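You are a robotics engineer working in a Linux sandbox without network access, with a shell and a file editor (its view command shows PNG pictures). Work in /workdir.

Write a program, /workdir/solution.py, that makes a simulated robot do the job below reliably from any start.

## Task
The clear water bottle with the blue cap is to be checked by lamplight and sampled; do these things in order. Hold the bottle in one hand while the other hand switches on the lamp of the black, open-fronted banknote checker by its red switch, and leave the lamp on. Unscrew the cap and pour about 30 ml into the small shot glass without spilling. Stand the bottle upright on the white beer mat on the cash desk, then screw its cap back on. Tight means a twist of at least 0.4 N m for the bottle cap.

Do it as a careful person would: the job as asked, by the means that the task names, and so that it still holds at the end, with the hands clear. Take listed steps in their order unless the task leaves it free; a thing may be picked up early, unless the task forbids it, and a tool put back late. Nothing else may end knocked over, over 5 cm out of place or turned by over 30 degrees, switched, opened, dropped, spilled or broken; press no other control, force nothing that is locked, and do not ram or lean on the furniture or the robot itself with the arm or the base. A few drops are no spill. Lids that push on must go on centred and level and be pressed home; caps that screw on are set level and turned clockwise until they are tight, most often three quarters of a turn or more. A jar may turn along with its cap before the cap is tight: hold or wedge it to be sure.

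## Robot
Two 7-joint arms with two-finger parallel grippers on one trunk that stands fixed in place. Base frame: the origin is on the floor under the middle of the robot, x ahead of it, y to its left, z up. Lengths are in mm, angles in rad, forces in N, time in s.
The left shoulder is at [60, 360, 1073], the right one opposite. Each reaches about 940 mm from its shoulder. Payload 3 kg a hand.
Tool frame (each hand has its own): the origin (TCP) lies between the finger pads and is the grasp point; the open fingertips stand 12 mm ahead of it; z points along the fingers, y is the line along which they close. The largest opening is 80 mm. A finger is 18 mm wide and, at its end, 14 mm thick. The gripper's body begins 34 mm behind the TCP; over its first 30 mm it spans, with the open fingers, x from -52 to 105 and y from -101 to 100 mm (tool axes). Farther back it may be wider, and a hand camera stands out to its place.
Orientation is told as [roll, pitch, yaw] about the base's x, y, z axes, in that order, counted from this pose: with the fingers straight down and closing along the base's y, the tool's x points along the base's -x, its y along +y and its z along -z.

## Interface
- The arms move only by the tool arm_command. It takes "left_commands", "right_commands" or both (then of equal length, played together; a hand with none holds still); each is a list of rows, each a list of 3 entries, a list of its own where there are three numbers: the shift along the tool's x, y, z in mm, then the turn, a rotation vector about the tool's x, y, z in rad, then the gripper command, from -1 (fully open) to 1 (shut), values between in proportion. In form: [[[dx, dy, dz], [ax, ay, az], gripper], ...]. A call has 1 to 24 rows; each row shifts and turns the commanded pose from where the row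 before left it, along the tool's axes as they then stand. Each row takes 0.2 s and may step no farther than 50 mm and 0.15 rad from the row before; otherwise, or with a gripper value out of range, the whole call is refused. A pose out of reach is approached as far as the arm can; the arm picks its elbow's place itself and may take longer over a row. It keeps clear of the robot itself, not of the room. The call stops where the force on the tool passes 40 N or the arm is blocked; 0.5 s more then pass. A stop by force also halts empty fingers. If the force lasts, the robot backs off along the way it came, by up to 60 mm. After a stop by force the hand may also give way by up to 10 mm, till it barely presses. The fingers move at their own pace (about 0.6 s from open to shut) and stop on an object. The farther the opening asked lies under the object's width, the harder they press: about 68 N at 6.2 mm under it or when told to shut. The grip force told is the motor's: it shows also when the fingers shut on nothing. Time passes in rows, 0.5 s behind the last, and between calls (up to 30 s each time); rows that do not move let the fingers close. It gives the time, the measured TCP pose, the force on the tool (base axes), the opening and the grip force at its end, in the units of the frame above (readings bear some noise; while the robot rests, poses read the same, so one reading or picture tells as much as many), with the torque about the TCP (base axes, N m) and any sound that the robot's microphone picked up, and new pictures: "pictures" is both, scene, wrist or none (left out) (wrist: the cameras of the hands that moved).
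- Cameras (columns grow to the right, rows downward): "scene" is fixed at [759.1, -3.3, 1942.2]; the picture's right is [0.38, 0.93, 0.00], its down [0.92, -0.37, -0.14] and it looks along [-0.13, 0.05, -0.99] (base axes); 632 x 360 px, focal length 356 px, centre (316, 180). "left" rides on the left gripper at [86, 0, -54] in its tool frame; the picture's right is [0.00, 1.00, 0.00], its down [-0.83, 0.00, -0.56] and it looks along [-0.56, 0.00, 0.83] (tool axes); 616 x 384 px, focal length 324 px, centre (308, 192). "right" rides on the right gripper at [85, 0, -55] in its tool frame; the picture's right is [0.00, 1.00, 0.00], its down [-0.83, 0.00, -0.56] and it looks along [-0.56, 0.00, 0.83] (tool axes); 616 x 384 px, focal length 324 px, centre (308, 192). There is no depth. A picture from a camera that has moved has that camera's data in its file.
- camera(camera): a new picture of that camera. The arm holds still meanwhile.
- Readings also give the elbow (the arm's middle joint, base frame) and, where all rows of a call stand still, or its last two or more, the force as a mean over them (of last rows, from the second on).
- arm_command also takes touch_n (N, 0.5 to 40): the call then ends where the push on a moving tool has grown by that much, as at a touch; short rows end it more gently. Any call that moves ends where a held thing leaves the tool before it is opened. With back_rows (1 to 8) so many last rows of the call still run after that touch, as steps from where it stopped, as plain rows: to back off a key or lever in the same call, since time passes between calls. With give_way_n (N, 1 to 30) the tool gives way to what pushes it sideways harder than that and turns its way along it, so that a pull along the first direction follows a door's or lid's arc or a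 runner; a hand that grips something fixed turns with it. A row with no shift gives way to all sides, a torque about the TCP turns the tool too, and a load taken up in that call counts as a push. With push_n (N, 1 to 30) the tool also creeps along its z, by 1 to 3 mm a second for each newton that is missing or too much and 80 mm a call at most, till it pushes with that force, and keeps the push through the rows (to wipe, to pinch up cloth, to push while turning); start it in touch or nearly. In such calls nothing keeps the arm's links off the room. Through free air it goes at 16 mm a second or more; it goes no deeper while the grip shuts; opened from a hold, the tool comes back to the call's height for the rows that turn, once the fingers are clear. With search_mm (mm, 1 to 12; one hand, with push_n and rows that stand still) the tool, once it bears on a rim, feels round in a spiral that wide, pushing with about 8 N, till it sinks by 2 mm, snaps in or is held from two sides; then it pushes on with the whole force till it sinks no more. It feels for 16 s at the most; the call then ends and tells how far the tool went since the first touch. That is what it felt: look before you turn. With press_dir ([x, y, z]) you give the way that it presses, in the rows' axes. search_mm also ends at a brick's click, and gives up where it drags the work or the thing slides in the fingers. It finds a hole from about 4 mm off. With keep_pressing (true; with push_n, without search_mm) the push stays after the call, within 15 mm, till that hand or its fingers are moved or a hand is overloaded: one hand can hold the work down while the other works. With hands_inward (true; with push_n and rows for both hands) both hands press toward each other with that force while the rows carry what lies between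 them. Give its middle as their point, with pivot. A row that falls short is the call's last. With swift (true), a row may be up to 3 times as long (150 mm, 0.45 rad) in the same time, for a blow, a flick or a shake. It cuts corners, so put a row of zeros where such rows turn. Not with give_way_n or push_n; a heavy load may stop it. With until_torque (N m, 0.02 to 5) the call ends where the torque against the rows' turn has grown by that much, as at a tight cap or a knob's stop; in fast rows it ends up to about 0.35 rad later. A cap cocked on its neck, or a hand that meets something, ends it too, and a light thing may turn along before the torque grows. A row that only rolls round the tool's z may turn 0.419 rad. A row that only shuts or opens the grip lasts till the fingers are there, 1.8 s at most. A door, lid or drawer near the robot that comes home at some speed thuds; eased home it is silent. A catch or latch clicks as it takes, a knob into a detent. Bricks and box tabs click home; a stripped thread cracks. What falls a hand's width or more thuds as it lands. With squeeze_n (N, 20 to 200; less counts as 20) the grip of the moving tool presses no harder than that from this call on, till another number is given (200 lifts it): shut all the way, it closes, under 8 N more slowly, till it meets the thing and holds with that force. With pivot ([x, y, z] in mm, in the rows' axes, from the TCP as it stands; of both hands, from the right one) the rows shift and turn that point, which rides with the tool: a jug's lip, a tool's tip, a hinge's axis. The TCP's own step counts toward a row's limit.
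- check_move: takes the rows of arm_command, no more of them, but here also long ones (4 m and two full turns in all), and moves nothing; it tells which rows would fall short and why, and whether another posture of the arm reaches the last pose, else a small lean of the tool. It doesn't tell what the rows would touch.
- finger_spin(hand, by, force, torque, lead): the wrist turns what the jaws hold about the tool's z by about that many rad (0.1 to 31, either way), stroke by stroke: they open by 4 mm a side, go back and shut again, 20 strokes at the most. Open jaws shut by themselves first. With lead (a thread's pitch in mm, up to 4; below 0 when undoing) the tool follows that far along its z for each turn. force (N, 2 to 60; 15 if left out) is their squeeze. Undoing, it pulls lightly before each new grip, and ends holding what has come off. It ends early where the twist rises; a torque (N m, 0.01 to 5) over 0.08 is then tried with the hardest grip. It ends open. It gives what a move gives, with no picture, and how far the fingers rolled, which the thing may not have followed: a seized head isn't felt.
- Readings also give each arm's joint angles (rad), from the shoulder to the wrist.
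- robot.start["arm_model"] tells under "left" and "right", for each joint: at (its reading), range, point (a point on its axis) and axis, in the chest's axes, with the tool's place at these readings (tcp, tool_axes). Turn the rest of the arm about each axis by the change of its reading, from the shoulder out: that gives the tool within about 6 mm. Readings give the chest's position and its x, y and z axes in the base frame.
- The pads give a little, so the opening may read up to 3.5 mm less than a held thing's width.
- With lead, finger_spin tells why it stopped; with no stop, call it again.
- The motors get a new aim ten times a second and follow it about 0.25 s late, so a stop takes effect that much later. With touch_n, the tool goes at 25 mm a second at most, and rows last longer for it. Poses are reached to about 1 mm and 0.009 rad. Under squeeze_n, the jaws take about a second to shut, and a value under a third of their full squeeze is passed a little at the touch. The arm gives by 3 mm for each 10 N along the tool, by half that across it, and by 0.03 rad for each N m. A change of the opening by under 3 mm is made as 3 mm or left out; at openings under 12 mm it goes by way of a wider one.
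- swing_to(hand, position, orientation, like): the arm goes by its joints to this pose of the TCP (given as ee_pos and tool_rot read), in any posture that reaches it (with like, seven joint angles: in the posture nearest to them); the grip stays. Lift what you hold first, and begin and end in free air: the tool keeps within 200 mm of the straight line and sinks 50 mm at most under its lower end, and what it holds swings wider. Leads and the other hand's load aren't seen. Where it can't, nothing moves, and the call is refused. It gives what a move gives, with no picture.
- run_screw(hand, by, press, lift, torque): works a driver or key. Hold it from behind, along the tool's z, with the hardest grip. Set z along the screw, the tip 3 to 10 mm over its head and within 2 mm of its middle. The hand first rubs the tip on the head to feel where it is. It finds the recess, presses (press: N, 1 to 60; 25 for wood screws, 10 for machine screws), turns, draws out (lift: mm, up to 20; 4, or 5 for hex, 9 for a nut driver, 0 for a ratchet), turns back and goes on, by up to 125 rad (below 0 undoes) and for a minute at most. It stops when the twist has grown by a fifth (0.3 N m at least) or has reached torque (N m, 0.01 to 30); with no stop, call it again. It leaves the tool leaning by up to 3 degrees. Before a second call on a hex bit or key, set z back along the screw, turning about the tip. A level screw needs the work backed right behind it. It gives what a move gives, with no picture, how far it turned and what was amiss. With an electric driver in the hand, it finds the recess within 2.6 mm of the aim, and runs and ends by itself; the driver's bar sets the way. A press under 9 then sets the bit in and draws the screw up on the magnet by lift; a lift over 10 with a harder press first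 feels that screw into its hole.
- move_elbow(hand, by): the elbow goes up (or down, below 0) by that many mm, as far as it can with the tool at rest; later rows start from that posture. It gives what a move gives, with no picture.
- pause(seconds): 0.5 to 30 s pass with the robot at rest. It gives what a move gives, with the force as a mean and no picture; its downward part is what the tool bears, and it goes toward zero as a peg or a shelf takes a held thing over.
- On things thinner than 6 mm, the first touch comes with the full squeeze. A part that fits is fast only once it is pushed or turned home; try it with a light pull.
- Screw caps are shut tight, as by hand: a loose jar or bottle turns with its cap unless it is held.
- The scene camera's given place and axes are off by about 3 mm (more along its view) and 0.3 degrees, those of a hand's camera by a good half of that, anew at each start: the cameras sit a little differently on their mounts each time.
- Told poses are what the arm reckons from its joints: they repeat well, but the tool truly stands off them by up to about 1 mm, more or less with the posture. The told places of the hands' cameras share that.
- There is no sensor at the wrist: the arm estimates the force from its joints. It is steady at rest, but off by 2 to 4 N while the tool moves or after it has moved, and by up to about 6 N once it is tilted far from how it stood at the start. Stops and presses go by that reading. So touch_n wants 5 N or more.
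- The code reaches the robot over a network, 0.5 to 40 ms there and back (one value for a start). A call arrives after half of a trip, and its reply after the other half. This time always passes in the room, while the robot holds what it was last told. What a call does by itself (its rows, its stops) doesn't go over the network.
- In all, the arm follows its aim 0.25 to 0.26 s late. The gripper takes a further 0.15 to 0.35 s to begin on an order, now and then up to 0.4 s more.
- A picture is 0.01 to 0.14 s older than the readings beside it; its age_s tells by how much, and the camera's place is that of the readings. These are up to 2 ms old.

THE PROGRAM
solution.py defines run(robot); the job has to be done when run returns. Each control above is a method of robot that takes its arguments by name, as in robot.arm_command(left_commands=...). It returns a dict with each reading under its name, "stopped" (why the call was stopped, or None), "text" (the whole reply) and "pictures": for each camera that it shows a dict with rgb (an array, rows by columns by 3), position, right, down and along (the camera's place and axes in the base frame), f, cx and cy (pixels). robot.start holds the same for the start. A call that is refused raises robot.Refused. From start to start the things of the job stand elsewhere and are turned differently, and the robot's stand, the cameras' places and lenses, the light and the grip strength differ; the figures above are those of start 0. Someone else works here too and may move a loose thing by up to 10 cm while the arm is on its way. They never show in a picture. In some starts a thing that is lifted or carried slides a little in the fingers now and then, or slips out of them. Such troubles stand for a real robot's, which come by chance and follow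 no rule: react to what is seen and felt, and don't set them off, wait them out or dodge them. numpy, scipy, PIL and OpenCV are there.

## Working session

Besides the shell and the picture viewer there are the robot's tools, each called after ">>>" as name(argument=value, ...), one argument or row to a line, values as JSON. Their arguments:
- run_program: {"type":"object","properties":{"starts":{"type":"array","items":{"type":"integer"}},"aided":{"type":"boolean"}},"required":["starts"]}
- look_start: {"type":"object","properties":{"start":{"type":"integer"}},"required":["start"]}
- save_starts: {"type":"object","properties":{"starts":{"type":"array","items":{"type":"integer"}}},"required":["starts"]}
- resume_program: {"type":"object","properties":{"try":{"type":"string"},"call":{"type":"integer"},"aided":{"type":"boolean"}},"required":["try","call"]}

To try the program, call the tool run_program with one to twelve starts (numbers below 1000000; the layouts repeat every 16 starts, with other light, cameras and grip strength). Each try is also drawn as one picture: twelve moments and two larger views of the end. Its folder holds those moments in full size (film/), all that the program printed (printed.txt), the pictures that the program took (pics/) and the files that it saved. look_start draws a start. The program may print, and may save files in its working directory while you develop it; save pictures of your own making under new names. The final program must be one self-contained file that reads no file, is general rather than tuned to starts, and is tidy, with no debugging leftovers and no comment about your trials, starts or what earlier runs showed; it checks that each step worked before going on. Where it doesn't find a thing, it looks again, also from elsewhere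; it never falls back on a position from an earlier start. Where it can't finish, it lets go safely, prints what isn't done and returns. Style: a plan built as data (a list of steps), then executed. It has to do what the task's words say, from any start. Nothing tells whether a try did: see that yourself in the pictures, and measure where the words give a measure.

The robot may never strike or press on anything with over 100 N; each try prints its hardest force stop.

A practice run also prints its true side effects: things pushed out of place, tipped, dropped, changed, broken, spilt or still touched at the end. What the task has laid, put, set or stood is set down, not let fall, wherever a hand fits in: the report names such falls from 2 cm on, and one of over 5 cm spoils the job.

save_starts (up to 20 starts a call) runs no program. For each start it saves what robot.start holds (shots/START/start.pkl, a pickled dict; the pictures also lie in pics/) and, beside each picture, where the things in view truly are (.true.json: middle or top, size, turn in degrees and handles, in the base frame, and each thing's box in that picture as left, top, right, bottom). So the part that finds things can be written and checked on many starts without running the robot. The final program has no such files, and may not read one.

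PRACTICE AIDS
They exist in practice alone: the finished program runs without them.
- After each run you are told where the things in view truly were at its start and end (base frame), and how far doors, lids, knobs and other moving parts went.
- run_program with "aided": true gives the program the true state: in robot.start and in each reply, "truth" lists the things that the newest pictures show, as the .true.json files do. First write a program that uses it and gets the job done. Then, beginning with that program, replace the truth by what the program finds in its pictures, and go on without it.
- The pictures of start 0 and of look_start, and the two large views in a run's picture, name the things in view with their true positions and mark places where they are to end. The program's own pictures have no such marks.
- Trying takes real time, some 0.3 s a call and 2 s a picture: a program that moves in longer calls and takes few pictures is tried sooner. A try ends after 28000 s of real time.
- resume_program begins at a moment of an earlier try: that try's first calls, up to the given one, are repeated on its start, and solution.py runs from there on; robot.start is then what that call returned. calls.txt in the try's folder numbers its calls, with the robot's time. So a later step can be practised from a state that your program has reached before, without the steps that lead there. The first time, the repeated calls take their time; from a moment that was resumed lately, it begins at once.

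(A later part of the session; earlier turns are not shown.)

View /workdir/runs/041_start229/film.png

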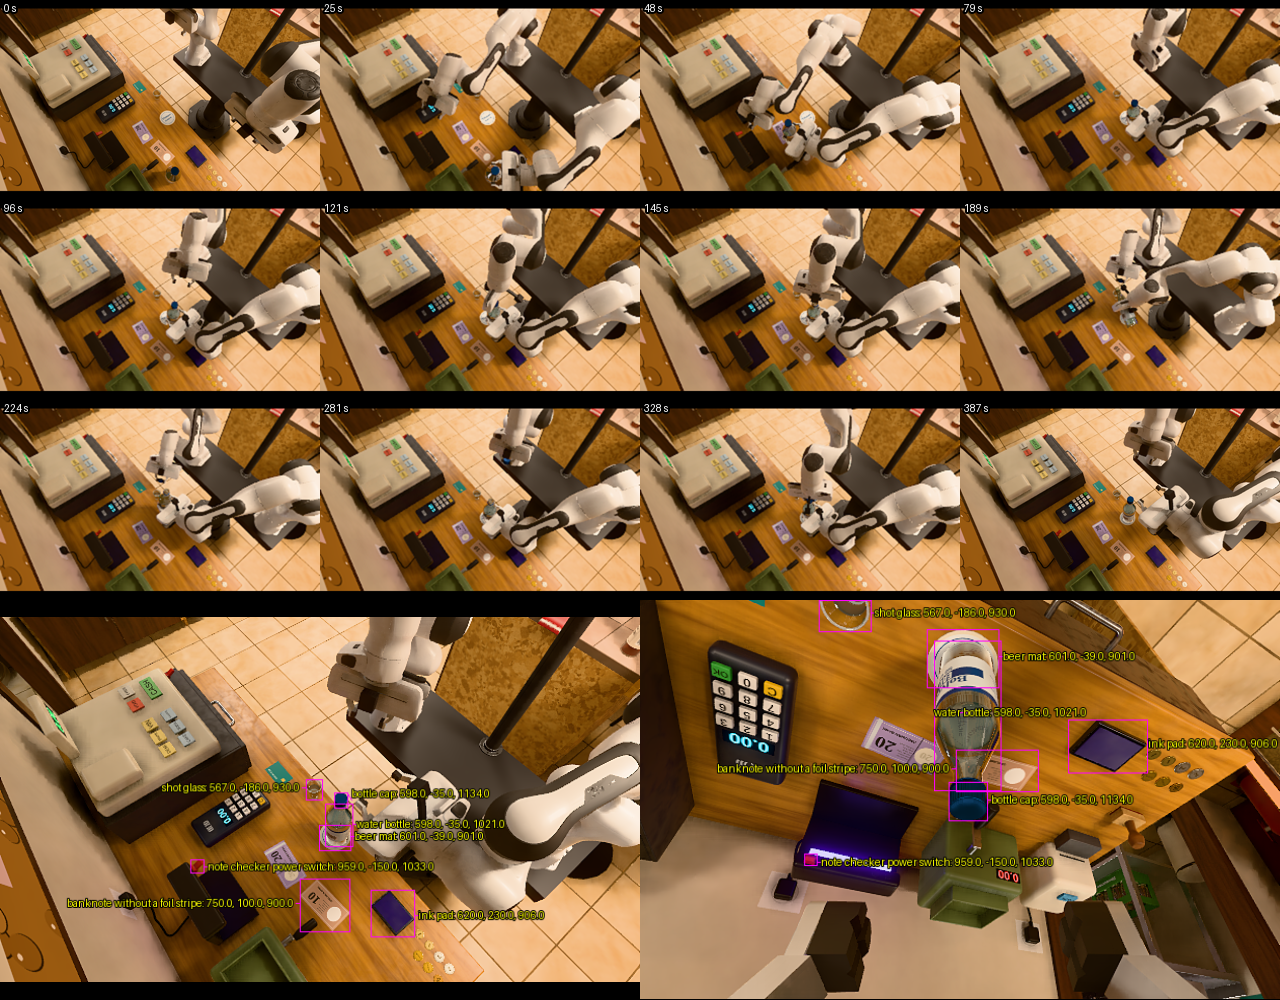

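```bash
cd /workdir && cat build.sh; ls; sed -n 1,420p solution.py
```

```text
#!/bin/bash
# build.sh [extra files]: final = no args
cat p0_head.py p1_vision.py p2_arm.py p3_job.py "$@" > solution.py && python3 -m py_compile solution.py && wc -l solution.py
__pycache__
build.sh
dev.py
dv.py
e1.py
e2.py
e3.py
e4.py
e5.py
e6.py
e7.py
ed.py
ev.sh
fin.py
final_v1.py
final_v2.py
inhand.py
kin.py
lg.sh
lib.py
mont.py
p0_head.py
p1_vision.py
p2_arm.py
p3_job.py
p3_old.py
p3_v2.py
p3_v3.py
pics
runs
shots
solution.py
st.py
start0
t1.py
t2.py
t3.py
t4.py
t5.py
t6.py
tk5.py
tk6.py
tk7.py
tv1.py
tv10.py
tv11.py
tv12.py
tv13.py
tv14.py
tv15.py
tv16.py
tv17.py
tv18.py
tv19.py
tv2.py
tv20.py
tv21.py
tv22.py
tv3.py
tv4.py
tv5.py
tv6.py
tv7.py
tv8.py
tv9.py
v
vis.py
x1.py
x2.py
x3.py
x4.py
x5.py
x6.py
x7.py
x8.py
x9.py
"""Check a water bottle by lamplight, pour a 30 ml sample, and stand it on the mat with its cap tight.

The left hand holds the bottle throughout. The right hand works the lamp's switch and the cap, and its
camera watches the shot glass fill. Lengths are in mm, angles in degrees, places in the base frame.
"""
import time
from collections import namedtuple

import cv2
import numpy as np
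from scipy.spatial.transform import Rotation

UP = np.array([0.0, 0.0, 1.0])
LEVEL = np.eye(3)[:2]
DESK = 900.0
DESK_MIDDLE, DESK_REACH = (710, 50), (190, 450)

# The bottle: radii, and heights over its base.
BOTTLE_R, CAP_R = 34.0, 16.2
BAND_H, GRASP_H, RING_H, CAP_H, MOUTH_H = 111.0, 118.0, 222.0, 232.0, 238.0

# The shot glass, outside and inside; the mat; the lamp's lever.
GLASS_H, RIM_R = 60.0, 22.3
FLOOR_H, FLOOR_R, BRIM_R = 9.0, 15.0, 21.2
MAT_R, MAT_H = 48.0, 2.0
LEVER_Z = DESK + 124.5

SAMPLE_ML, LEAST_ML = 30.0, 26.0
TIGHT_NM = 0.75


class Trouble(Exception):
    """A step did not go as planned."""


# ---------------------------------------------------------------- geometry

def unit(v):
    return np.asarray(v, float) / np.linalg.norm(v)


def heading(azimuth):
    return np.array([np.cos(np.radians(azimuth)), np.sin(np.radians(azimuth)), 0.0])


def azimuth_of(v):
    return float(np.degrees(np.arctan2(v[1], v[0])))


def at_height(p, z):
    return np.array([p[0], p[1], z], float)


def gap(a, b):
    """The distance between two places, seen from above."""
    return float(np.hypot(a[0] - b[0], a[1] - b[1]))


def turn(axis, degrees):
    return Rotation.from_rotvec(unit(axis) * np.radians(degrees)).as_matrix()


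def turn_between(a, b):
    """The rotation vector, in the axes of a, that leads from axes a to axes b."""
    return Rotation.from_matrix(a.T @ b).as_rotvec()


def meeting_point(rays):
    """The point nearest to some rays, each given by two of its points."""
    across = [np.eye(3) - np.outer(unit(b - a), unit(b - a)) for a, b in rays]
    return np.linalg.solve(sum(across), sum(m @ a for m, (a, _) in zip(across, rays)))


def inner_radius(height):
    return FLOOR_R + (BRIM_R - FLOOR_R) * (height - FLOOR_H) / (GLASS_H - FLOOR_H)


def millilitres(height):
    """What the shot glass holds when the water stands this high over the desk."""
    r = inner_radius(height)
    return np.pi / 3 * (height - FLOOR_H) * (FLOOR_R ** 2 + FLOOR_R * r + r ** 2) / 1000


# ---------------------------------------------------------------- seeing

# A round mark by which a thing is found: the tone that it shows, its radius, the width of its line (none
# for the edge of a solid patch), how many degrees of it show on either side of its nearest point, the
# heights of its near and far halves, and the least score that counts as a sighting.
Mark = namedtuple("Mark", "tone radius line arc heights least")
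MAT = Mark("white", MAT_R, 0, 175, (0, 0), 0.72)
MAT_FRONT = Mark("white", MAT_R, 0, 95, (0, 0), 0.6)
RIM = Mark("pale", RIM_R, 2.0, 175, (0, 0), 0.58)
LOW_RIM = Mark("pale", RIM_R, 2.0, 175, (0, 0), 0.22)
BAND = Mark("blue", BOTTLE_R, 8.0, 65, (0, 0), 0.4)
RING = Mark("blue", 15.2, 2.8, 85, (0, 0), 0.5)
SHUT_CAP = Mark("blue", CAP_R, 0, 175, (-11, 7.5), 0.55)


class View:
    """A picture with its camera, and the tones that pick out the things of the job."""

    def __init__(self, picture):
        self.position = np.asarray(picture["position"], float)
        self.axes = np.array([picture["right"], picture["down"], picture["along"]], float)
        self.f = float(picture["f"])
        self.centre = np.array([picture["cx"], picture["cy"]], float) - 0.5
        self.rgb = cv2.GaussianBlur(np.asarray(picture["rgb"], np.float32), (0, 0), 0.6)
        self.log = np.log(self.rgb + 8)
        r, g, b = cv2.split(self.log)
        pale = np.minimum(np.minimum(r, g), b)
        blue = (g - r > 0.0) & (b - r > 0.3) & (b - g > 0.08)
        # Each tone: a measure in units of a clear contrast, and where the colour is truly that.
        self.tones = {"white": (pale / 0.8, pale > 4.3), "pale": (pale / 0.3, pale > 3.0),
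                      "blue": ((b - 1.5 * r) / 0.8, cv2.dilate(blue.astype(np.uint8), np.ones((3, 3))))}
        self.red = (r - g > 1.0) & (r - b > 1.0) & (r > 3.9)
        self.violet = (b - g > 0.5) & (b - r > 0.2) & (b > 4.8)

    def project(self, points):
        q = (np.asarray(points, float) - self.position) @ self.axes.T
        return self.centre + self.f * q[..., :2] / np.maximum(q[..., 2:], 1e-3)

    def on_level(self, pixel, z):
        """Where a pixel's ray meets the height z."""
        ray = np.append((np.asarray(pixel) - self.centre) / self.f, 1) @ self.axes
        return self.position + ray * (z - self.position[2]) / min(ray[2], -1e-3)

    def pixel_size(self, place):
        return max((place - self.position) @ self.axes[2], 50) / self.f

    def sample(self, image, points):
        return at_pixels(image, self.project(points))


def at_pixels(image, uv):
    """An image's values at a table of pixels; NaN outside the picture."""
    return cv2.remap(image.astype(np.float32, copy=False), uv.astype(np.float32), None,
                     cv2.INTER_LINEAR, borderValue=(np.nan,) * 4)


def patches(mask):
    """The pixels (column, row) of each patch of a mask that the picture's edge does not cut."""
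    count, labels, stats, _ = cv2.connectedComponentsWithStats(mask.astype(np.uint8))
    return [np.argwhere(labels == k)[:, ::-1].astype(np.float32)
            for k, (x, y, w, h, area) in enumerate(stats)
            if k and area >= 12 and x and y and x + w < mask.shape[1] and y + h < mask.shape[0]]


def is_solid(pixels):
    return len(pixels) > 0.8 * cv2.contourArea(cv2.convexHull(pixels))


def mark_scores(view, mark, centres, axis):
    """For each of some centres, the share of a mark's outline that shows there."""
    toward = np.cross(axis, np.cross(view.position - centres, axis))
    toward = (toward / (np.linalg.norm(toward, axis=1, keepdims=True) + 1e-9))[:, None]
    aside = np.cross(axis, toward)
    low, high = mark.heights
    outline = [(a, low if abs(a) < 90 else high) for a in np.linspace(-mark.arc, mark.arc, 36)]
    outline += [(a, h) for a in (-90, 90) for h in np.arange(low + 3, high, 2.5)]
    angles, heights = np.array(outline).T[..., None]
    cos, sin = np.cos(np.radians(angles)), np.sin(np.radians(angles))
    points = centres[:, None] + mark.radius * (cos * toward + sin * aside) + heights * axis
    uv = view.project(points)
    along = view.project(points + cos * aside - sin * toward) - uv
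    outward = along[..., ::-1] * [-1, 1] / (np.linalg.norm(along, axis=2, keepdims=True) + 1e-9)
    outward *= np.sign((view.position - centres) @ axis)[:, None, None] * max(
        1.5, (mark.line / 2 + 1.1) / view.pixel_size(centres.mean(axis=0)))
    measure, true_colour = view.tones[mark.tone]
    inner, outer = at_pixels(measure, uv - outward), at_pixels(measure, uv + outward)
    contrast = at_pixels(measure, uv) - np.maximum(inner, outer) if mark.line else inner - outer
    coloured = at_pixels(true_colour, uv if mark.line else uv - outward)
    return np.nan_to_num(np.tanh(contrast).clip(-0.3) * (0.3 + 0.7 * coloured)).mean(axis=1)


def find_mark(view, mark, guess, reach, axis=UP, plane=LEVEL):
    """The centre of a mark, in a plane through a guess and within reach of it; None if it does not show."""
    def grid(middle, half_widths, step):
        steps = [np.arange(-half, half + step / 2, step) for half in np.broadcast_to(half_widths, 2)]
        return middle + np.stack(np.meshgrid(*steps), axis=-1).reshape(-1, 2) @ plane

    centres = grid(guess, reach, 1.0 if np.max(reach) < 50 else 2.0)
    scores = np.concatenate([mark_scores(view, mark, part, axis)
                             for part in np.array_split(centres, len(centres) // 5000 + 1)])
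    centres = grid(centres[np.argmax(scores)], 3, 0.25)
    scores = mark_scores(view, mark, centres, axis)
    if scores.max() < mark.least:
        return None
    return np.average(centres, axis=0, weights=(scores - 0.93 * scores.max()).clip(0))


def find_on_desk(view, mark, height, near=DESK_MIDDLE, reach=DESK_REACH):
    """Where a thing stands that shows a mark at a height: near a place, or anywhere on the desk."""
    found = find_mark(view, mark, at_height(near, DESK + height), reach)
    return None if found is None else at_height(found, DESK)


def top_mark(capped):
    """The mark on the bottle's top, and its height over the bottle's base."""
    return (SHUT_CAP, CAP_H) if capped else (RING, RING_H)


def find_bottle(view, capped, *where):
    return find_on_desk(view, *top_mark(capped), *where)


def find_glass(view, *where):
    return find_on_desk(view, RIM, GLASS_H, *where)


def find_mat(view, *where):
    return find_on_desk(view, MAT, MAT_H, *where)


def find_lever(view):
    """The middle of the lamp's lever: the solid red patch of its size that lies on black."""
    found = []
    for pixels in patches(view.red):
        place = view.on_level(pixels.mean(axis=0), LEVER_Z)
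        area = len(pixels) * view.pixel_size(place) ** 2
        if 800 < place[0] < 1100 and abs(place[1]) < 350 and 300 < area < 2000 and is_solid(pixels):
            x0, y0 = np.maximum(pixels.min(axis=0) - 4, 0).astype(int)
            x1, y1 = (pixels.max(axis=0) + 5).astype(int)
            found.append((np.percentile(view.rgb[y0:y1, x0:x1].max(axis=2), 20), place))
    darkness, place = min(found, key=lambda f: f[0], default=(255, None))
    return place if darkness < 60 else None


def lamp_glows(view, lever):
    """Whether violet light shows along the checker's head, to the left of its lever."""
    y, z = np.meshgrid(np.arange(10, 140, 2), np.arange(-48, 22, 1))
    return np.nansum(view.sample(view.violet, lever + np.stack([np.full(y.shape, 12), y, z], axis=-1))) > 60


def water_level(view, before, glass, old_level):
    """How high the water stands in the glass. It changes the far wall's hue over its whole width, up to
    a sharp edge. Drops and the stream change only patches of it, and shadows only its brightness."""
    heights = np.arange(old_level - 2, GLASS_H - 4, 0.25)
    away = azimuth_of(glass - view.position)
    arc = np.array([heading(away + a) for a in np.degrees(np.arcsin(np.linspace(-0.92, 0.92, 41)))])
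    wall = glass + heights[:, None, None] * UP + inner_radius(heights)[:, None, None] * arc
    exposure = np.median(view.log - before.log, axis=(0, 1))
    change = view.sample(view.log, wall) - before.sample(before.log, wall) - exposure
    hue, brightness = np.ptp(change, axis=2), np.abs(change).max(axis=2)
    wet = np.interp(np.maximum(hue, brightness - 0.25), [0.1, 0.25], [0, 1]).mean(axis=1)
    edge = np.convolve(np.pad(wet, (6, 5), "edge"), np.repeat([-1, 1], 6) / 6, "valid")
    return max(heights[np.argmax(np.cumsum(wet - 0.75) + 5 * edge)], old_level)


# ---------------------------------------------------------------- moving

FINGERS_DOWN = np.diag([-1.0, 1.0, -1.0])
CAMERA_PLACE, CAMERA_LEAN = np.array([86.0, 0.0, -54.0]), 34.2
ROW_S, MAX_ROWS = 0.2, 24


def tool_axes(azimuth, dip=90.0, camera_up=False):
    """The tool's axes with the fingers pointing at an azimuth and dipped below the level."""
    c, s = np.cos(np.radians(dip)), np.sin(np.radians(dip))
    z = c * heading(azimuth) - s * UP
    x = (s * heading(azimuth) + c * UP) * (1 if camera_up else -1)
    return np.column_stack([x, np.cross(z, x), z])


def viewing_pose(target, azimuth, dip, distance):
    """The tool's pose in which its camera looks at a target."""
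    axes = tool_axes(azimuth, dip + CAMERA_LEAN)
    return target - distance * tool_axes(azimuth, dip)[:, 2] - axes @ CAMERA_PLACE, axes


def roll_pitch_yaw(axes):
    m = axes @ FINGERS_DOWN
    level = np.hypot(m[0, 0], m[1, 0])
    if level < 1e-6:
        return [0.0, float(np.arctan2(-m[2, 0], level)), float(np.arctan2(-m[0, 1], m[1, 1]))]
    return [float(a) for a in np.arctan2([m[2, 1], -m[2, 0], m[1, 0]], [m[2, 2], level, m[0, 0]])]


class Link:
    """The robot, with its latest readings."""

    def __init__(self, robot):
        self.robot, self.readings = robot, robot.start

    def call(self, control, **arguments):
        try:
            self.readings = getattr(self.robot, control)(**arguments)
        except self.robot.Refused as refusal:
            raise Trouble(f"{control} was refused: {refusal}") from None
        return self.readings["stopped"]

    def look(self, camera):
        return View(self.robot.camera(camera=camera)["pictures"][camera])

    def wait(self, seconds):
        self.call("pause", seconds=seconds)


class Arm:
    """One arm. It keeps the commanded pose (place, axes) and turns paths in the base frame into rows."""

    def __init__(self, link, side):
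        self.link, self.side, self.jaws = link, side, -1.0
        self.place, self.axes = self.pose()

    def read(self, name):
        return np.array(self.link.readings[f"{self.side}_{name}"], float)

    def pose(self):
        return self.read("ee_pos"), Rotation.from_euler("xyz", self.read("tool_rot")).as_matrix() @ FINGERS_DOWN

    def wrist(self):
        """The last joint's reading."""
        return np.degrees(self.read("joint angles")[6])

    def plumb(self):
        """The tool's axes as they are turned now, with the fingers straight down."""
        return tool_axes(azimuth_of(-self.axes[:, 0]))

    def look(self):
        return self.link.look(self.side)

    def call(self, control, **arguments):
        """A control that leaves the tool at a pose of its own making."""
        stopped = self.link.call(control, **arguments)
        self.place, self.axes = self.pose()
        return stopped

    def follow(self, poses, roughly=False, **options):
        """One row to each pose. With options that feel for something, the reason for a stop is returned."""
        if len(poses) > MAX_ROWS:
            return self.follow(poses[:MAX_ROWS], **options) or self.follow(poses[MAX_ROWS:], **options)
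        rows = [[(axes.T @ (aim - place)).tolist(), turn_between(axes, aim_axes).tolist(), self.jaws]
                for (place, axes), (aim, aim_axes) in zip([(self.place, self.axes)] + poses, poses)]
        aim, aim_axes = poses[-1]
        stopped = self.call("arm_command", **{f"{self.side}_commands": rows}, **options)
        if options.keys() & {"touch_n", "push_n", "until_torque"}:
            return stopped
        if stopped:
            raise Trouble(f"the {self.side} hand was stopped: {stopped}")
        if np.linalg.norm(self.place - aim) < 8 and np.linalg.norm(turn_between(self.axes, aim_axes)) < 0.06:
            self.place, self.axes = aim, aim_axes
        elif not roughly:
            raise Trouble(f"the {self.side} hand fell short of its aim")
        return None

    def glide(self, path, seconds, **options):
        """Follow path(0..1), starting and ending gently."""
        s = np.linspace(0, 1, int(np.clip(np.ceil(seconds / ROW_S), 2, MAX_ROWS)) + 1)[1:]
        return self.follow([path(k) for k in s * s * (3 - 2 * s)], **options)

    def move(self, place, axes=None, speed=150.0, spin=26.0, **options):
        """Go straight to a pose, at a mean speed in mm and degrees a second."""
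        axes = self.axes if axes is None else axes
        self.place, self.axes = origin, start = self.pose()
        shift = np.asarray(place, float) - origin
        twist = turn_between(start, axes)
        seconds = max(np.linalg.norm(shift) / speed, np.degrees(np.linalg.norm(twist)) / spin)
        legs = int(seconds / (ROW_S * MAX_ROWS)) + 1
        for leg in range(legs):
            def path(k):
                part = (leg + k) / legs
                return origin + part * shift, start @ Rotation.from_rotvec(part * twist).as_matrix()
            stopped = self.glide(path, seconds / legs, **options)
            if stopped:
                return stopped
        return None

    def settle(self, place, axes=None, **options):
        """Move, and make up for what the arm is still off by."""
        self.move(place, axes, **options)
        for _ in range(2):
            if np.linalg.norm(self.pose()[0] - place) > 0.8:
                self.move(place)

    def rise(self, z, **options):
        if self.place[2] < z - 1:
            self.move(at_height(self.place, z), **options)

    def roll(self, degrees, advance=0.0, step=18.0, **options):
        """Turn about the fingers' axis, clockwise as the hand sees it, going forward along that axis."""
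        count = int(np.ceil(abs(degrees) / step))
        parts = np.arange(1, count + 1) / max(count, 1)
        poses = [(self.place + k * advance * self.axes[:, 2], self.axes @ turn(UP, k * degrees)) for k in parts]
        return self.follow(poses, **options) if poses else None

    def roll_to(self, wrist, **options):
        return self.roll(wrist - self.wrist(), **options)

    def swing(self, place, axes, like):
        stopped = self.call("swing_to", hand=self.side, position=np.asarray(place, float).tolist(),
                            orientation=roll_pitch_yaw(axes), like=list(like))
        if stopped:
            raise Trouble(f"the {self.side} arm was stopped in its swing: {stopped}")

    def stand(self, rows=1, **options):
        """Rows in which the tool stands still."""
        return self.call("arm_command", **{f"{self.side}_commands": [[[0, 0, 0], [0, 0, 0], self.jaws]] * rows},
                         **options)

    def set_jaws(self, jaws, **options):
        """A stop by force halts the fingers too, so the order is then given again."""
        self.jaws = jaws
        if self.stand(**options):
            self.stand(**options)

    def open(self, width=80.0):
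        self.set_jaws(1 - width / 40)

    def shut(self, force=200):
        self.set_jaws(1.0, squeeze_n=force)

    def holds(self, width):
        return self.jaws > 0 and abs(self.read("width") - width) < 4.5


# ---------------------------------------------------------------- the job

LEFT_SHOULDER = np.array([60.0, 360.0, 1073.0])
STATION = np.array([370.0, -150.0])
STRIP_X = 600.0
```

```bash
cd /workdir && sed -n 420,960p solution.py
```

```text
STRIP_X = 600.0
HOME, LEFT_HOME = (480, -200, 1280), (460, 340, 1350)
LOOKOUTS = ((HOME, 15), ((480, -20, 1300), 30), ((560, -260, 1260), 45), ((440, -60, 1330), -10))

# Postures for swing_to: a level left hand, a hand pointing down, and a right hand at the switch
# with its wrist held high over the glass.
SIDEWAYS = (-0.3, 0.55, 0.5, 2.0, 1.8, 1.0, 0.6)
DOWNWARD = (0.1, -0.1, 0.2, 1.7, 0.0, 1.6, 0.2)
REACHING = (0.4, 1.0, -0.3, 1.0, 0.8, 0.45, -0.5)

# The last joint's readings between which the right hand turns the cap.
WOUND, UNWOUND = 100.0, -190.0

# Where the neck's ring lies in the left tool's frame with a good grip, and how far the cap's middle
# stands ahead of the right tool.
NECK_IN_HAND = np.array([RING_H - GRASP_H, 0.0, 2.5])
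CAP_AHEAD = -1.0

CARRY_AZIMUTH, POUR_AZIMUTH, WATCH_AZIMUTH = -85.0, -105.0, 33.0
LOW, OVER_BOTTLE = DESK + 26, DESK + 315
DRY_TILT, LAST_TILT = 68.0, 100.0
FIRM, GENTLE = 200, 40


class Job:
    """What is known of the desk, and the steps that work on it."""

    def __init__(self, robot):
        self.link = Link(robot)
        self.left, self.right = Arm(self.link, "left"), Arm(self.link, "right")
        self.first_views = [View(robot.start["pictures"][c]) for c in ("right", "left", "scene")]
        self.bottle = self.glass = self.mat = self.lever = self.seat = None
        self.neck = NECK_IN_HAND
        self.capped = True
        self.level = FLOOR_H

    # ---- looking

    def seek(self, what, find, views=()):
        """Where a thing is: in the given views, as the cameras stand, or from one lookout after another."""
        def fresh_views():
            yield from views
            yield from (self.link.look(camera) for camera in ("scene", "left"))
            for place, azimuth in LOOKOUTS:
                self.right.rise(OVER_BOTTLE)
                self.right.swing(place, tool_axes(azimuth), DOWNWARD)
                yield from (self.link.look(camera) for camera in ("right", "scene"))

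        for view in fresh_views():
            place = find(view)
            if place is not None:
                return place
        raise Trouble(f"the {what} is not to be seen")

    def view_of(self, target, dip, distance):
        """A picture of a point from the right camera, which keeps to the robot's side of the desk."""
        away = target[:2] - STATION
        distance = max(distance, (np.linalg.norm(away) - 250) / np.cos(np.radians(dip)))
        self.right.move(*viewing_pose(target, azimuth_of(away), dip, distance))
        return self.right.look()

    def survey(self):
        self.bottle = self.seek("bottle", lambda view: find_bottle(view, True), self.first_views)
        self.glass = self.seek("shot glass", find_glass, self.first_views)
        self.mat = self.seek("beer mat", find_mat, self.first_views)
        self.lever = self.seek("lamp's switch", find_lever, self.first_views)

    def check_glass(self):
        """See where the glass stands now, so that the bottle can pass it."""
        view = self.view_of(self.glass + GLASS_H * UP, 45, 340)
        self.glass = self.seek("shot glass", lambda view: find_glass(view, self.glass, 130), [view])

    # ---- the bottle in the left hand

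    def on_bottle(self, height):
        """The point of the held bottle's axis at a height over its base."""
        place, axes = self.left.pose()
        return place + axes @ (self.neck + [height - RING_H, 0, 0])

    def hand_pose(self, point, height, azimuth=CARRY_AZIMUTH, tilt=0.0):
        """The left tool's pose that puts the bottle's axis, at a height over its base, on a point."""
        axes = turn(np.cross(UP, heading(POUR_AZIMUTH)), tilt) @ tool_axes(azimuth, 0, camera_up=True)
        return point - axes @ (self.neck + [height - RING_H, 0, 0]), axes

    def note_top(self, point, height):
        """Take over where the held bottle's axis was seen at a height over its base."""
        self.neck = self.neck + self.left.pose()[1].T @ (point - self.on_bottle(height))

    def measure_grip(self, view):
        """See where the bottle's top is, between the planes of the finger pads."""
        mark, height = top_mark(self.capped)
        axes = self.left.pose()[1]
        top = find_mark(view, mark, self.on_bottle(height), 40, axes[:, 0], axes.T[[0, 2]])
        if top is not None:
            self.note_top(top, height)
        return top

    def see_top(self):
        views = (self.view_of(self.on_bottle(RING_H), dip, 195) for dip in (24, 36, 12))
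        if all(self.measure_grip(view) is None for view in views):
            raise Trouble("the top of the bottle is not to be seen")

    def grasp_pose(self, back, lift=0.0):
        """The left tool's pose some way before the standing bottle, coming from the desk's free side."""
        azimuth = azimuth_of(self.bottle - LEFT_SHOULDER) - np.interp(self.bottle[0], [650, 730], [40, 30])
        place, axes = self.hand_pose(self.bottle + lift * UP, 0, max(azimuth, CARRY_AZIMUTH))
        return place - back * axes[:, 2], axes

    def pick_up(self):
        self.clear_left()
        self.neck = NECK_IN_HAND
        self.left.swing(*self.grasp_pose(120, 310), SIDEWAYS)
        for _ in range(3):
            self.left.move(*self.grasp_pose(120, 170))
            expected = self.bottle
            self.bottle = self.seek("bottle", lambda view: find_bottle(view, self.capped, expected, 130),
                                    [self.left.look()])
            if gap(self.bottle, expected) < 15:
                break
        for back in (110, 65):
            self.left.move(*self.grasp_pose(back))
            seen = find_on_desk(self.left.look(), BAND, BAND_H, self.bottle, 15)
            if seen is None:
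                raise Trouble("the bottle is not in front of the hand")
            self.bottle = seen
        self.grip_bottle()

    def grip_bottle(self, force=FIRM):
        self.neck = NECK_IN_HAND
        self.left.move(*self.hand_pose(self.bottle, 0, azimuth_of(self.left.axes[:, 2])), speed=50)
        self.left.shut(force)
        if not self.left.holds(2 * BOTTLE_R):
            raise Trouble("the fingers did not shut on the bottle")

    def set_down(self):
        """Lower the bottle until it stands, and open the fingers round it."""
        if self.tilt() > 10:
            raise Trouble("the bottle is not upright")
        self.bottle = at_height(self.on_bottle(0), DESK)
        if self.left.read("width") > 15:
            lowest = at_height(self.left.place, DESK + GRASP_H - 15)
            if not self.left.move(lowest, speed=10, touch_n=5):
                raise Trouble("the bottle does not come to stand")
        self.left.open()

    def regrip(self, force=FIRM):
        """Stand the bottle down, give it room to right itself, and take it where it is then seen."""
        self.set_down()
        self.left.move(self.left.place - 12 * self.left.axes[:, 2], speed=30)
        self.note_top(self.bottle, 0)
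        self.see_top()
        self.bottle = at_height(self.on_bottle(0), DESK)
        self.grip_bottle(force)

    def hold_bottle(self):
        """Have the bottle well in the left hand and clear of the desk, picking it up or gripping it anew."""
        if not self.left.holds(2 * BOTTLE_R):
            self.pick_up()
        for _ in range(4):
            self.left.rise(self.left.place[2] + LOW - self.on_bottle(0)[2], speed=30)
            if not self.left.holds(2 * BOTTLE_R):
                raise Trouble("the bottle has slipped out of the fingers")
            self.see_top()
            raised, _, outward = self.neck - NECK_IN_HAND
            if raised > -10 and -8 < outward < 5:
                return
            self.regrip()
        raise Trouble("the bottle keeps sliding in the fingers")

    def way_to(self, goal):
        """The corners of the held bottle's way to a goal, by the desk's clear front strip and round the glass."""
        way = [self.on_bottle(0)]
        if way[0][0] > 720 and gap(way[0], goal) > 60:
            way.append(at_height((700, way[0][1]), LOW))
        ends = [way[-1], at_height(goal, LOW)]
        nearest = min(gap(p, self.glass) for p in np.linspace(*ends, 40))
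        if nearest < min(BOTTLE_R + RIM_R + 20, *(gap(p, self.glass) - 3 for p in ends)):
            first, last = (azimuth_of(p - self.glass) for p in ends)
            arcs = [[self.glass + 95 * heading(first + k * sweep) for k in (0.25, 0.5, 0.75)]
                    for sweep in ((last - first) % 360, (last - first) % 360 - 360)]
            way += min(arcs, key=lambda arc: max(abs(p[0] - STRIP_X) for p in arc))
        return [at_height(p, LOW) for p in way + [goal]]

    def carry(self, goal, azimuth=CARRY_AZIMUTH):
        """Carry the upright bottle low over the desk, feeling for a drag."""
        for corner in self.way_to(goal):
            if np.linalg.norm(corner - self.on_bottle(0)) > 6:
                facing = azimuth if gap(corner, goal) < 1 else azimuth_of(self.left.axes[:, 2])
                if self.left.move(*self.hand_pose(corner, 0, facing), speed=22, touch_n=8):
                    raise Trouble("the bottle has touched something on its way")

    def clear_left(self):
        if self.left.jaws > 0:
            self.set_down()
        if self.left.place[2] < OVER_BOTTLE:
            self.left.move(self.left.place - 100 * heading(azimuth_of(self.left.axes[:, 2])), speed=80)
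            self.left.rise(DESK + 420)

    def clear_right(self):
        """Take the right hand away from where it worked, and its arm back to the usual posture."""
        if self.capped and self.right.jaws > 0:
            self.right.open(56)
        if self.right.place[2] < DESK + 200:
            self.right.move(self.right.place - 50 * self.right.axes[:, 2], speed=80, roughly=True)
        self.right.rise(OVER_BOTTLE, speed=80, roughly=True)
        if self.right.axes[2, 2] < -0.98:
            self.right.roll_to(0)
        self.right.move(HOME, tool_axes(30), roughly=True)
        self.right.swing(HOME, tool_axes(30), DOWNWARD)

    # ---- the lamp

    def light_lamp(self):
        axes = tool_axes(20, 40)

        def finger_at(ahead, z):
            """The tool's place with its fingers' upper front edge so far past the lever's middle."""
            return at_height(self.lever + [ahead, 0, 0], z) - 15 * heading(20)

        self.right.rise(OVER_BOTTLE)
        self.right.swing(finger_at(-100, LEVER_Z + 110), axes, REACHING)
        self.right.shut(40)
        self.carry(self.lever + [-210, 150, 0], -70)
        for extra in (0, 3, 6, 9, 12):
            view = self.right.look()
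            if lamp_glows(view, self.lever):
                break
            lever = find_lever(view)
            if lever is None:
                self.lever = self.seek("lamp's switch", find_lever)
                raise Trouble("the switch is not where it was")
            self.lever = lever
            if not self.left.holds(2 * BOTTLE_R):
                raise Trouble("the bottle has slipped out of the fingers")
            self.right.move(finger_at(-48, LEVER_Z - 27), axes)
            self.right.move(finger_at(-5 + extra / 2, LEVER_Z - 27), speed=40)
            self.right.move(finger_at(-5 + extra / 2, LEVER_Z - 20), speed=20)
            self.right.move(finger_at(-8 + extra / 2, LEVER_Z - 2 + extra), speed=15, touch_n=12)
            self.right.move(finger_at(-48, LEVER_Z - 6), speed=50)
            self.right.move(finger_at(-100, LEVER_Z + 110), axes)
        else:
            raise Trouble("the lamp does not light")
        self.clear_right()

    # ---- the cap

    def sight_top(self, wrists):
        """Go over the bottle and see its top from two sides, so that the error of the camera's mount cancels."""
        mark, height = top_mark(self.capped)
        guess = self.on_bottle(height)
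        self.right.rise(guess[2] + 62)
        self.right.move(guess + 62 * UP, tool_axes(30))
        rays = []
        for wrist in wrists:
            self.right.roll_to(wrist)
            view = self.right.look()
            found = find_mark(view, mark, guess, 30)
            if found is None:
                raise Trouble("the top of the bottle is not to be seen")
            rays.append((view.position, found))
        top = meeting_point(rays)
        self.note_top(top, height)
        return top

    def free_spot(self, *things, room):
        """A place on the desk's front strip, before the robot, with room round it."""
        spots = [np.array([STRIP_X, y, DESK]) for y in sorted(range(-200, 161, 10), key=abs)]
        return max(spots, key=lambda spot: min(room, *(gap(spot, thing) for thing in things)))

    def grip_cap(self, middle):
        self.right.settle(middle + CAP_AHEAD * UP, self.right.plumb(), speed=30)
        self.right.shut(FIRM)
        self.check_cap()

    def check_cap(self):
        if not self.right.holds(2 * CAP_R):
            raise Trouble("the cap is not between the fingers")

    def unscrew(self):
        self.carry(self.free_spot(self.glass, room=110))
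        self.hold_bottle()
        self.right.open(56)
        cap = self.sight_top((WOUND - 180, WOUND))
        self.right.settle(cap + 30 * UP, self.right.plumb())
        self.grip_cap(cap)
        self.right.roll(-180, advance=-1.5, step=12)
        for _ in range(2):
            self.right.call("finger_spin", hand="right", by=-12, force=30, lead=-3)
            if self.right.holds(2 * CAP_R):
                break
        self.right.shut(FIRM)
        if self.right.move(self.right.place + 36 * UP, speed=16, touch_n=10):
            raise Trouble("the cap has not come off")
        self.right.rise(OVER_BOTTLE, speed=60)
        self.check_cap()
        self.capped = False

    # ---- the sample

    def pouring_pose(self, tilt):
        """The mouth nears the glass as the bottle tilts, and stays as low as the bottle's heel allows."""
        t = np.radians(tilt)
        clearance = np.interp(tilt, [0, 40, DRY_TILT], [LOW, LOW, DESK + 16])
        z = max(DESK + GLASS_H + 24, clearance + MOUTH_H * np.cos(t) + BOTTLE_R * np.sin(t))
        short = np.interp(tilt, [0, DRY_TILT], [110, 0])
        return self.hand_pose(at_height(self.glass, z) - short * heading(POUR_AZIMUTH), MOUTH_H, tilt=tilt)

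    def tilt(self):
        return np.degrees(np.arccos(min(self.left.axes[2, 0], 1)))

    def tilt_to(self, tilt, seconds):
        start = self.tilt()
        offset = self.left.place - self.pouring_pose(start)[0]

        def path(k):
            place, axes = self.pouring_pose(start + k * (tilt - start))
            return place + (1 - k) * offset, axes

        self.left.glide(path, seconds)

    def watch_glass(self, height, dip):
        """Put the right camera beside the glass, clear of the bottle, looking at a height over the desk."""
        self.right.move(*viewing_pose(self.glass + height * UP, WATCH_AZIMUTH, dip, 178))

    def see_glass(self, view):
        glass = find_glass(view, self.glass, 20)
        if glass is None:
            raise Trouble("the shot glass is not where it was")
        self.glass = glass

    def bring_to_glass(self):
        """Tilt the bottle toward the glass, short of pouring, until its neck is seen where it should be."""
        self.carry(self.glass - 110 * heading(POUR_AZIMUTH))
        self.hold_bottle()
        self.watch_glass(125, 25)
        self.see_glass(self.right.look())
        self.left.move(*self.pouring_pose(0), speed=40)
        self.tilt_to(35, 3)
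        self.tilt_to(DRY_TILT, 4)
        for _ in range(3):
            view = self.right.look()
            self.see_glass(view)
            if self.measure_grip(view) is None or np.linalg.norm(self.neck - NECK_IN_HAND) > 14:
                raise Trouble("the bottle has slid in the fingers")
            before = self.left.place
            self.left.move(*self.pouring_pose(DRY_TILT), speed=10, spin=4)
            if np.linalg.norm(self.left.place - before) < 8:
                return
        raise Trouble("the bottle's mouth does not come over the glass")

    def run_water(self, measure):
        """Tilt on by little steps whenever no water runs, until what is on its way makes up the sample.
        Splashes read high, so the lower of two readings counts."""
        readings = [measure()] * 4
        while 2 * min(readings[-2:]) - min(readings[-4:-2]) < SAMPLE_ML:
            if self.tilt() > LAST_TILT:
                raise Trouble("no water comes")
            if readings[-1] - readings[-4] < 1.5:
                self.tilt_to(self.tilt() + (0.6 if readings[-1] < 4 else 0.25), 0.4)
            time.sleep(0.3)
            readings.append(min(measure(), readings[-1] + 8))
        self.tilt_to(self.tilt() - 6, 0.8)

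    def pour(self):
        if millilitres(self.level) > LEAST_ML:
            return
        self.bring_to_glass()
        self.watch_glass(37, 19)
        before, old_level = self.right.look(), self.level

        def measure():
            view = self.right.look()
            if find_on_desk(view, LOW_RIM, GLASS_H, self.glass, 6) is None:
                raise Trouble("the shot glass is not where it was")
            self.level = water_level(view, before, self.glass, old_level)
            return millilitres(self.level)

        for _ in range(3):
            self.run_water(measure)
            self.link.wait(1.5)
            if measure() > LEAST_ML:
                break
            self.tilt_to(self.tilt() + 5, 3)
        else:
            raise Trouble("the sample is too small")
        print(f"The glass holds about {millilitres(self.level):.0f} ml.")
        self.upend()
        self.clear_right()

    def upend(self):
        """Bring a tilted bottle upright."""
        for tilt in (45, 0):
            if self.tilt() > tilt + 5:
                self.tilt_to(tilt, 3)

    # ---- the mat

    def mat_under_bottle(self):
        return find_on_desk(self.view_of(self.mat, 40, 380), MAT_FRONT, MAT_H, self.on_bottle(0), 20)

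    def stand_on_mat(self):
        self.carry(self.mat)
        self.hold_bottle()
        mat = self.mat_under_bottle()
        if mat is None:
            self.carry((STRIP_X, max(self.mat[1] + 190, self.glass[1] + 110)))
            self.mat = self.seek("beer mat", find_mat, [self.view_of(self.mat, 55, 400)])
            raise Trouble("the beer mat is not where it was")
        self.mat = mat
        self.left.settle(*self.hand_pose(at_height(mat, LOW), 0), speed=40)
        self.regrip(GENTLE)
        mat = self.mat_under_bottle()
        if mat is None or gap(mat, self.bottle) > 10:
            raise Trouble("the bottle does not stand in the middle of the beer mat")

    # ---- the cap again

    def sight_seat(self):
        self.seat = at_height(self.sight_top((UNWOUND + 180, UNWOUND)), DESK + MAT_H + CAP_H + 2)

    def seat_cap(self):
        """Set the cap level on the neck, and feel round if it rests on the rim."""
        self.check_cap()
        self.sight_seat()
        self.right.settle(self.seat + 29 * UP, self.right.plumb(), speed=30)
        if not self.right.move(self.seat - 17 * UP, speed=8, touch_n=5):
            raise Trouble("the cap does not meet the neck")
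        for above, width in ((3, 3), (7, 7)):
            if self.right.place[2] > self.seat[2] + above:
                self.right.stand(5, push_n=6, search_mm=width)
        if self.right.place[2] > self.seat[2] + 12:
            raise Trouble("the cap does not sink over the neck")
        self.capped = True

    def take_cap(self, wrist):
        """Grip the seated cap anew, with the last joint at a given reading."""
        self.right.open(44)
        if gap(self.right.place, self.seat) > 20:
            self.sight_seat()
        self.right.roll_to(wrist, roughly=True)
        self.grip_cap(self.seat)

    def start_thread(self):
        """A cap that has caught its thread runs freely for over half a turn."""
        self.take_cap(UNWOUND)
        self.right.roll(240, step=12, push_n=5, until_torque=0.5)
        if self.right.wrist() < UNWOUND + 180:
            self.right.roll_to(UNWOUND, roughly=True)
            raise Trouble("the cap sits askew")

    def tighten(self):
        """The cap is tight when a fresh stroke meets the torque almost at once."""
        for _ in range(5):
            self.take_cap(WOUND - 100)
            if self.right.roll(100, step=5, until_torque=TIGHT_NM) and self.right.wrist() < WOUND - 80:
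                return
        raise Trouble("the cap does not get tight")

    def clear_hands(self):
        self.clear_right()
        self.left.open()
        self.clear_left()
        view = self.view_of(self.mat + CAP_H * UP, 40, 300)
        self.bottle = self.seek("shut bottle", lambda view: find_bottle(view, True, self.mat, 130), [view])
        if gap(self.bottle, self.mat) > 18:
            self.clear_right()
            self.hold_bottle()
            self.stand_on_mat()
            raise Trouble("the bottle had to be stood on the beer mat again")

    # ---- when something goes wrong

    def recover(self):
        self.upend()
        self.clear_right()

    def lay_cap_down(self):
        if not self.capped and self.right.holds(2 * CAP_R):
            self.left.swing(LEFT_HOME, tool_axes(0), DOWNWARD)
            spot = self.free_spot(self.glass, self.bottle, room=170)
            self.right.move(at_height(spot, OVER_BOTTLE), tool_axes(0))
            self.right.move(spot + 35 * UP, speed=80)
            self.right.move(spot + 5 * UP, speed=10, touch_n=5)
            self.right.open(44)
            self.right.rise(OVER_BOTTLE, speed=80)

    def let_go(self):
        """Leave the bottle standing, the cap on the desk if it is off, and the hands clear."""
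        for part in (self.upend, self.clear_right, self.clear_left, self.lay_cap_down):
            try:
                part()
            except Trouble as trouble:
                print(f"letting go: {trouble}")


# ---------------------------------------------------------------- the plan

Step = namedtuple("Step", "name do needs")
READY_TO_CARRY = (Job.hold_bottle, Job.check_glass)

PLAN = [
    Step("find the bottle, the glass, the mat and the switch", Job.survey, ()),
    Step("hold the bottle and switch on the lamp", Job.light_lamp, READY_TO_CARRY),
    Step("unscrew the cap", Job.unscrew, READY_TO_CARRY),
    Step("pour the sample", Job.pour, (Job.clear_right, *READY_TO_CARRY)),
    Step("stand the bottle on the mat", Job.stand_on_mat, READY_TO_CARRY),
    Step("set the cap on the neck", Job.seat_cap, ()),
    Step("start the cap on its thread", Job.start_thread, ()),
    Step("screw the cap tight", Job.tighten, ()),
    Step("clear the hands", Job.clear_hands, ()),
]
ATTEMPTS = 4


def carry_out(job, step):
    """Try a step until it has worked, and tell whether it has."""
    for attempt in range(ATTEMPTS):
        try:
            if attempt:
                job.recover()
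            for need in step.needs:
                need(job)
            step.do(job)
            return True
        except Trouble as trouble:
            print(f"{step.name}: {trouble}")
    return False


def run(robot):
    job = Job(robot)
    for index, step in enumerate(PLAN):
        if not carry_out(job, step):
            job.let_go()
            print("Not done: " + "; ".join(rest.name for rest in PLAN[index:]))
            return
    print("Done.")
```

```bash
cd /workdir && cat dv.py | head -80
```

```text
import pickle,json,time,sys,glob
from vis import load,upright,save
from PIL import Image
exec(open('p0_head.py').read()+open('p1_vision.py').read()+open('p2_arm.py').read())
np.set_printoptions(precision=1,suppress=True,linewidth=180)
def overlay(pic,centre,half,pts=(),mask='blue',size=460):
    v=View(pic); c=v.project(centre); h=half/v.pixel_size(centre); s=size/(2*h)
    M=np.array([[s,0,-s*(c[0]-h)],[0,s,-s*(c[1]-h)]])
    im=cv2.warpAffine(np.asarray(pic['rgb']),M,(size,size),flags=cv2.INTER_CUBIC)
    if mask:
        m=cv2.warpAffine(getattr(v,mask).astype(np.uint8),M,(size,size),flags=cv2.INTER_NEAREST)
        cs,_=cv2.findContours(m,cv2.RETR_LIST,cv2.CHAIN_APPROX_NONE); cv2.drawContours(im,cs,-1,(0,255,0),1)
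    if len(pts):
        for u in v.project(pts): cv2.circle(im,tuple(np.round(M@[u[0],u[1],1]).astype(int).tolist()),1,(255,0,255),-1)
    return im
def grid(ims,cols,f):
    h=max(i.shape[0] for i in ims); w=max(i.shape[1] for i in ims)
    ims=[np.pad(i,((0,h-i.shape[0]),(0,w-i.shape[1]),(0,0))) for i in ims]
    ims+=[ims[0]*0]*(-len(ims)%cols)
    Image.fromarray(np.vstack([np.hstack(ims[i:i+cols]) for i in range(0,len(ims),cols)])).save(f)
def label(im,t):
    im=im.copy(); cv2.putText(im,t,(4,14),0,.45,(0,0,0),3); cv2.putText(im,t,(4,14),0,.45,(255,255,255),1); return im
def K(run,n):
    f=glob.glob(f'runs/{run:03d}_*/{n:03d}_*.pkl')[0]; d=pickle.load(open(f,'rb')); d['T']={k:np.array(v['centre']) for k,v in d['truth'].items()}; return d
def toolR(r,h): return Rotation.from_euler('xyz',r[h+'_tool_rot']).as_matrix()@FINGERS_DOWN
def ringpts(c,r,n=60):
    a=np.arange(n)[:,None]*2*np.pi/n; return np.asarray(c,float)+r*np.c_[np.cos(a),np.sin(a),0*a]
def zoomglass(pic,gl,levels=(),s=9,gain=1.6,xr=(-27,27),yr=(-8,68)):
    v=View(pic); im=np.clip(upright(pic,gl,xr,yr,s)*gain,0,255).astype(np.uint8)
    d=unit(at_height(gl-v.position,0)); e=np.array([d[1],-d[0],0])
    for h,r,col in levels:
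        for p in ringpts(gl+h*UP,r,40):
            t=((gl-v.position)@d)/((p-v.position)@d); q=v.position+t*(p-v.position)-gl
            cv2.circle(im,(int((q@e-xr[0])*s),int((yr[1]-q[2])*s)),1,col,-1)
    return im
```

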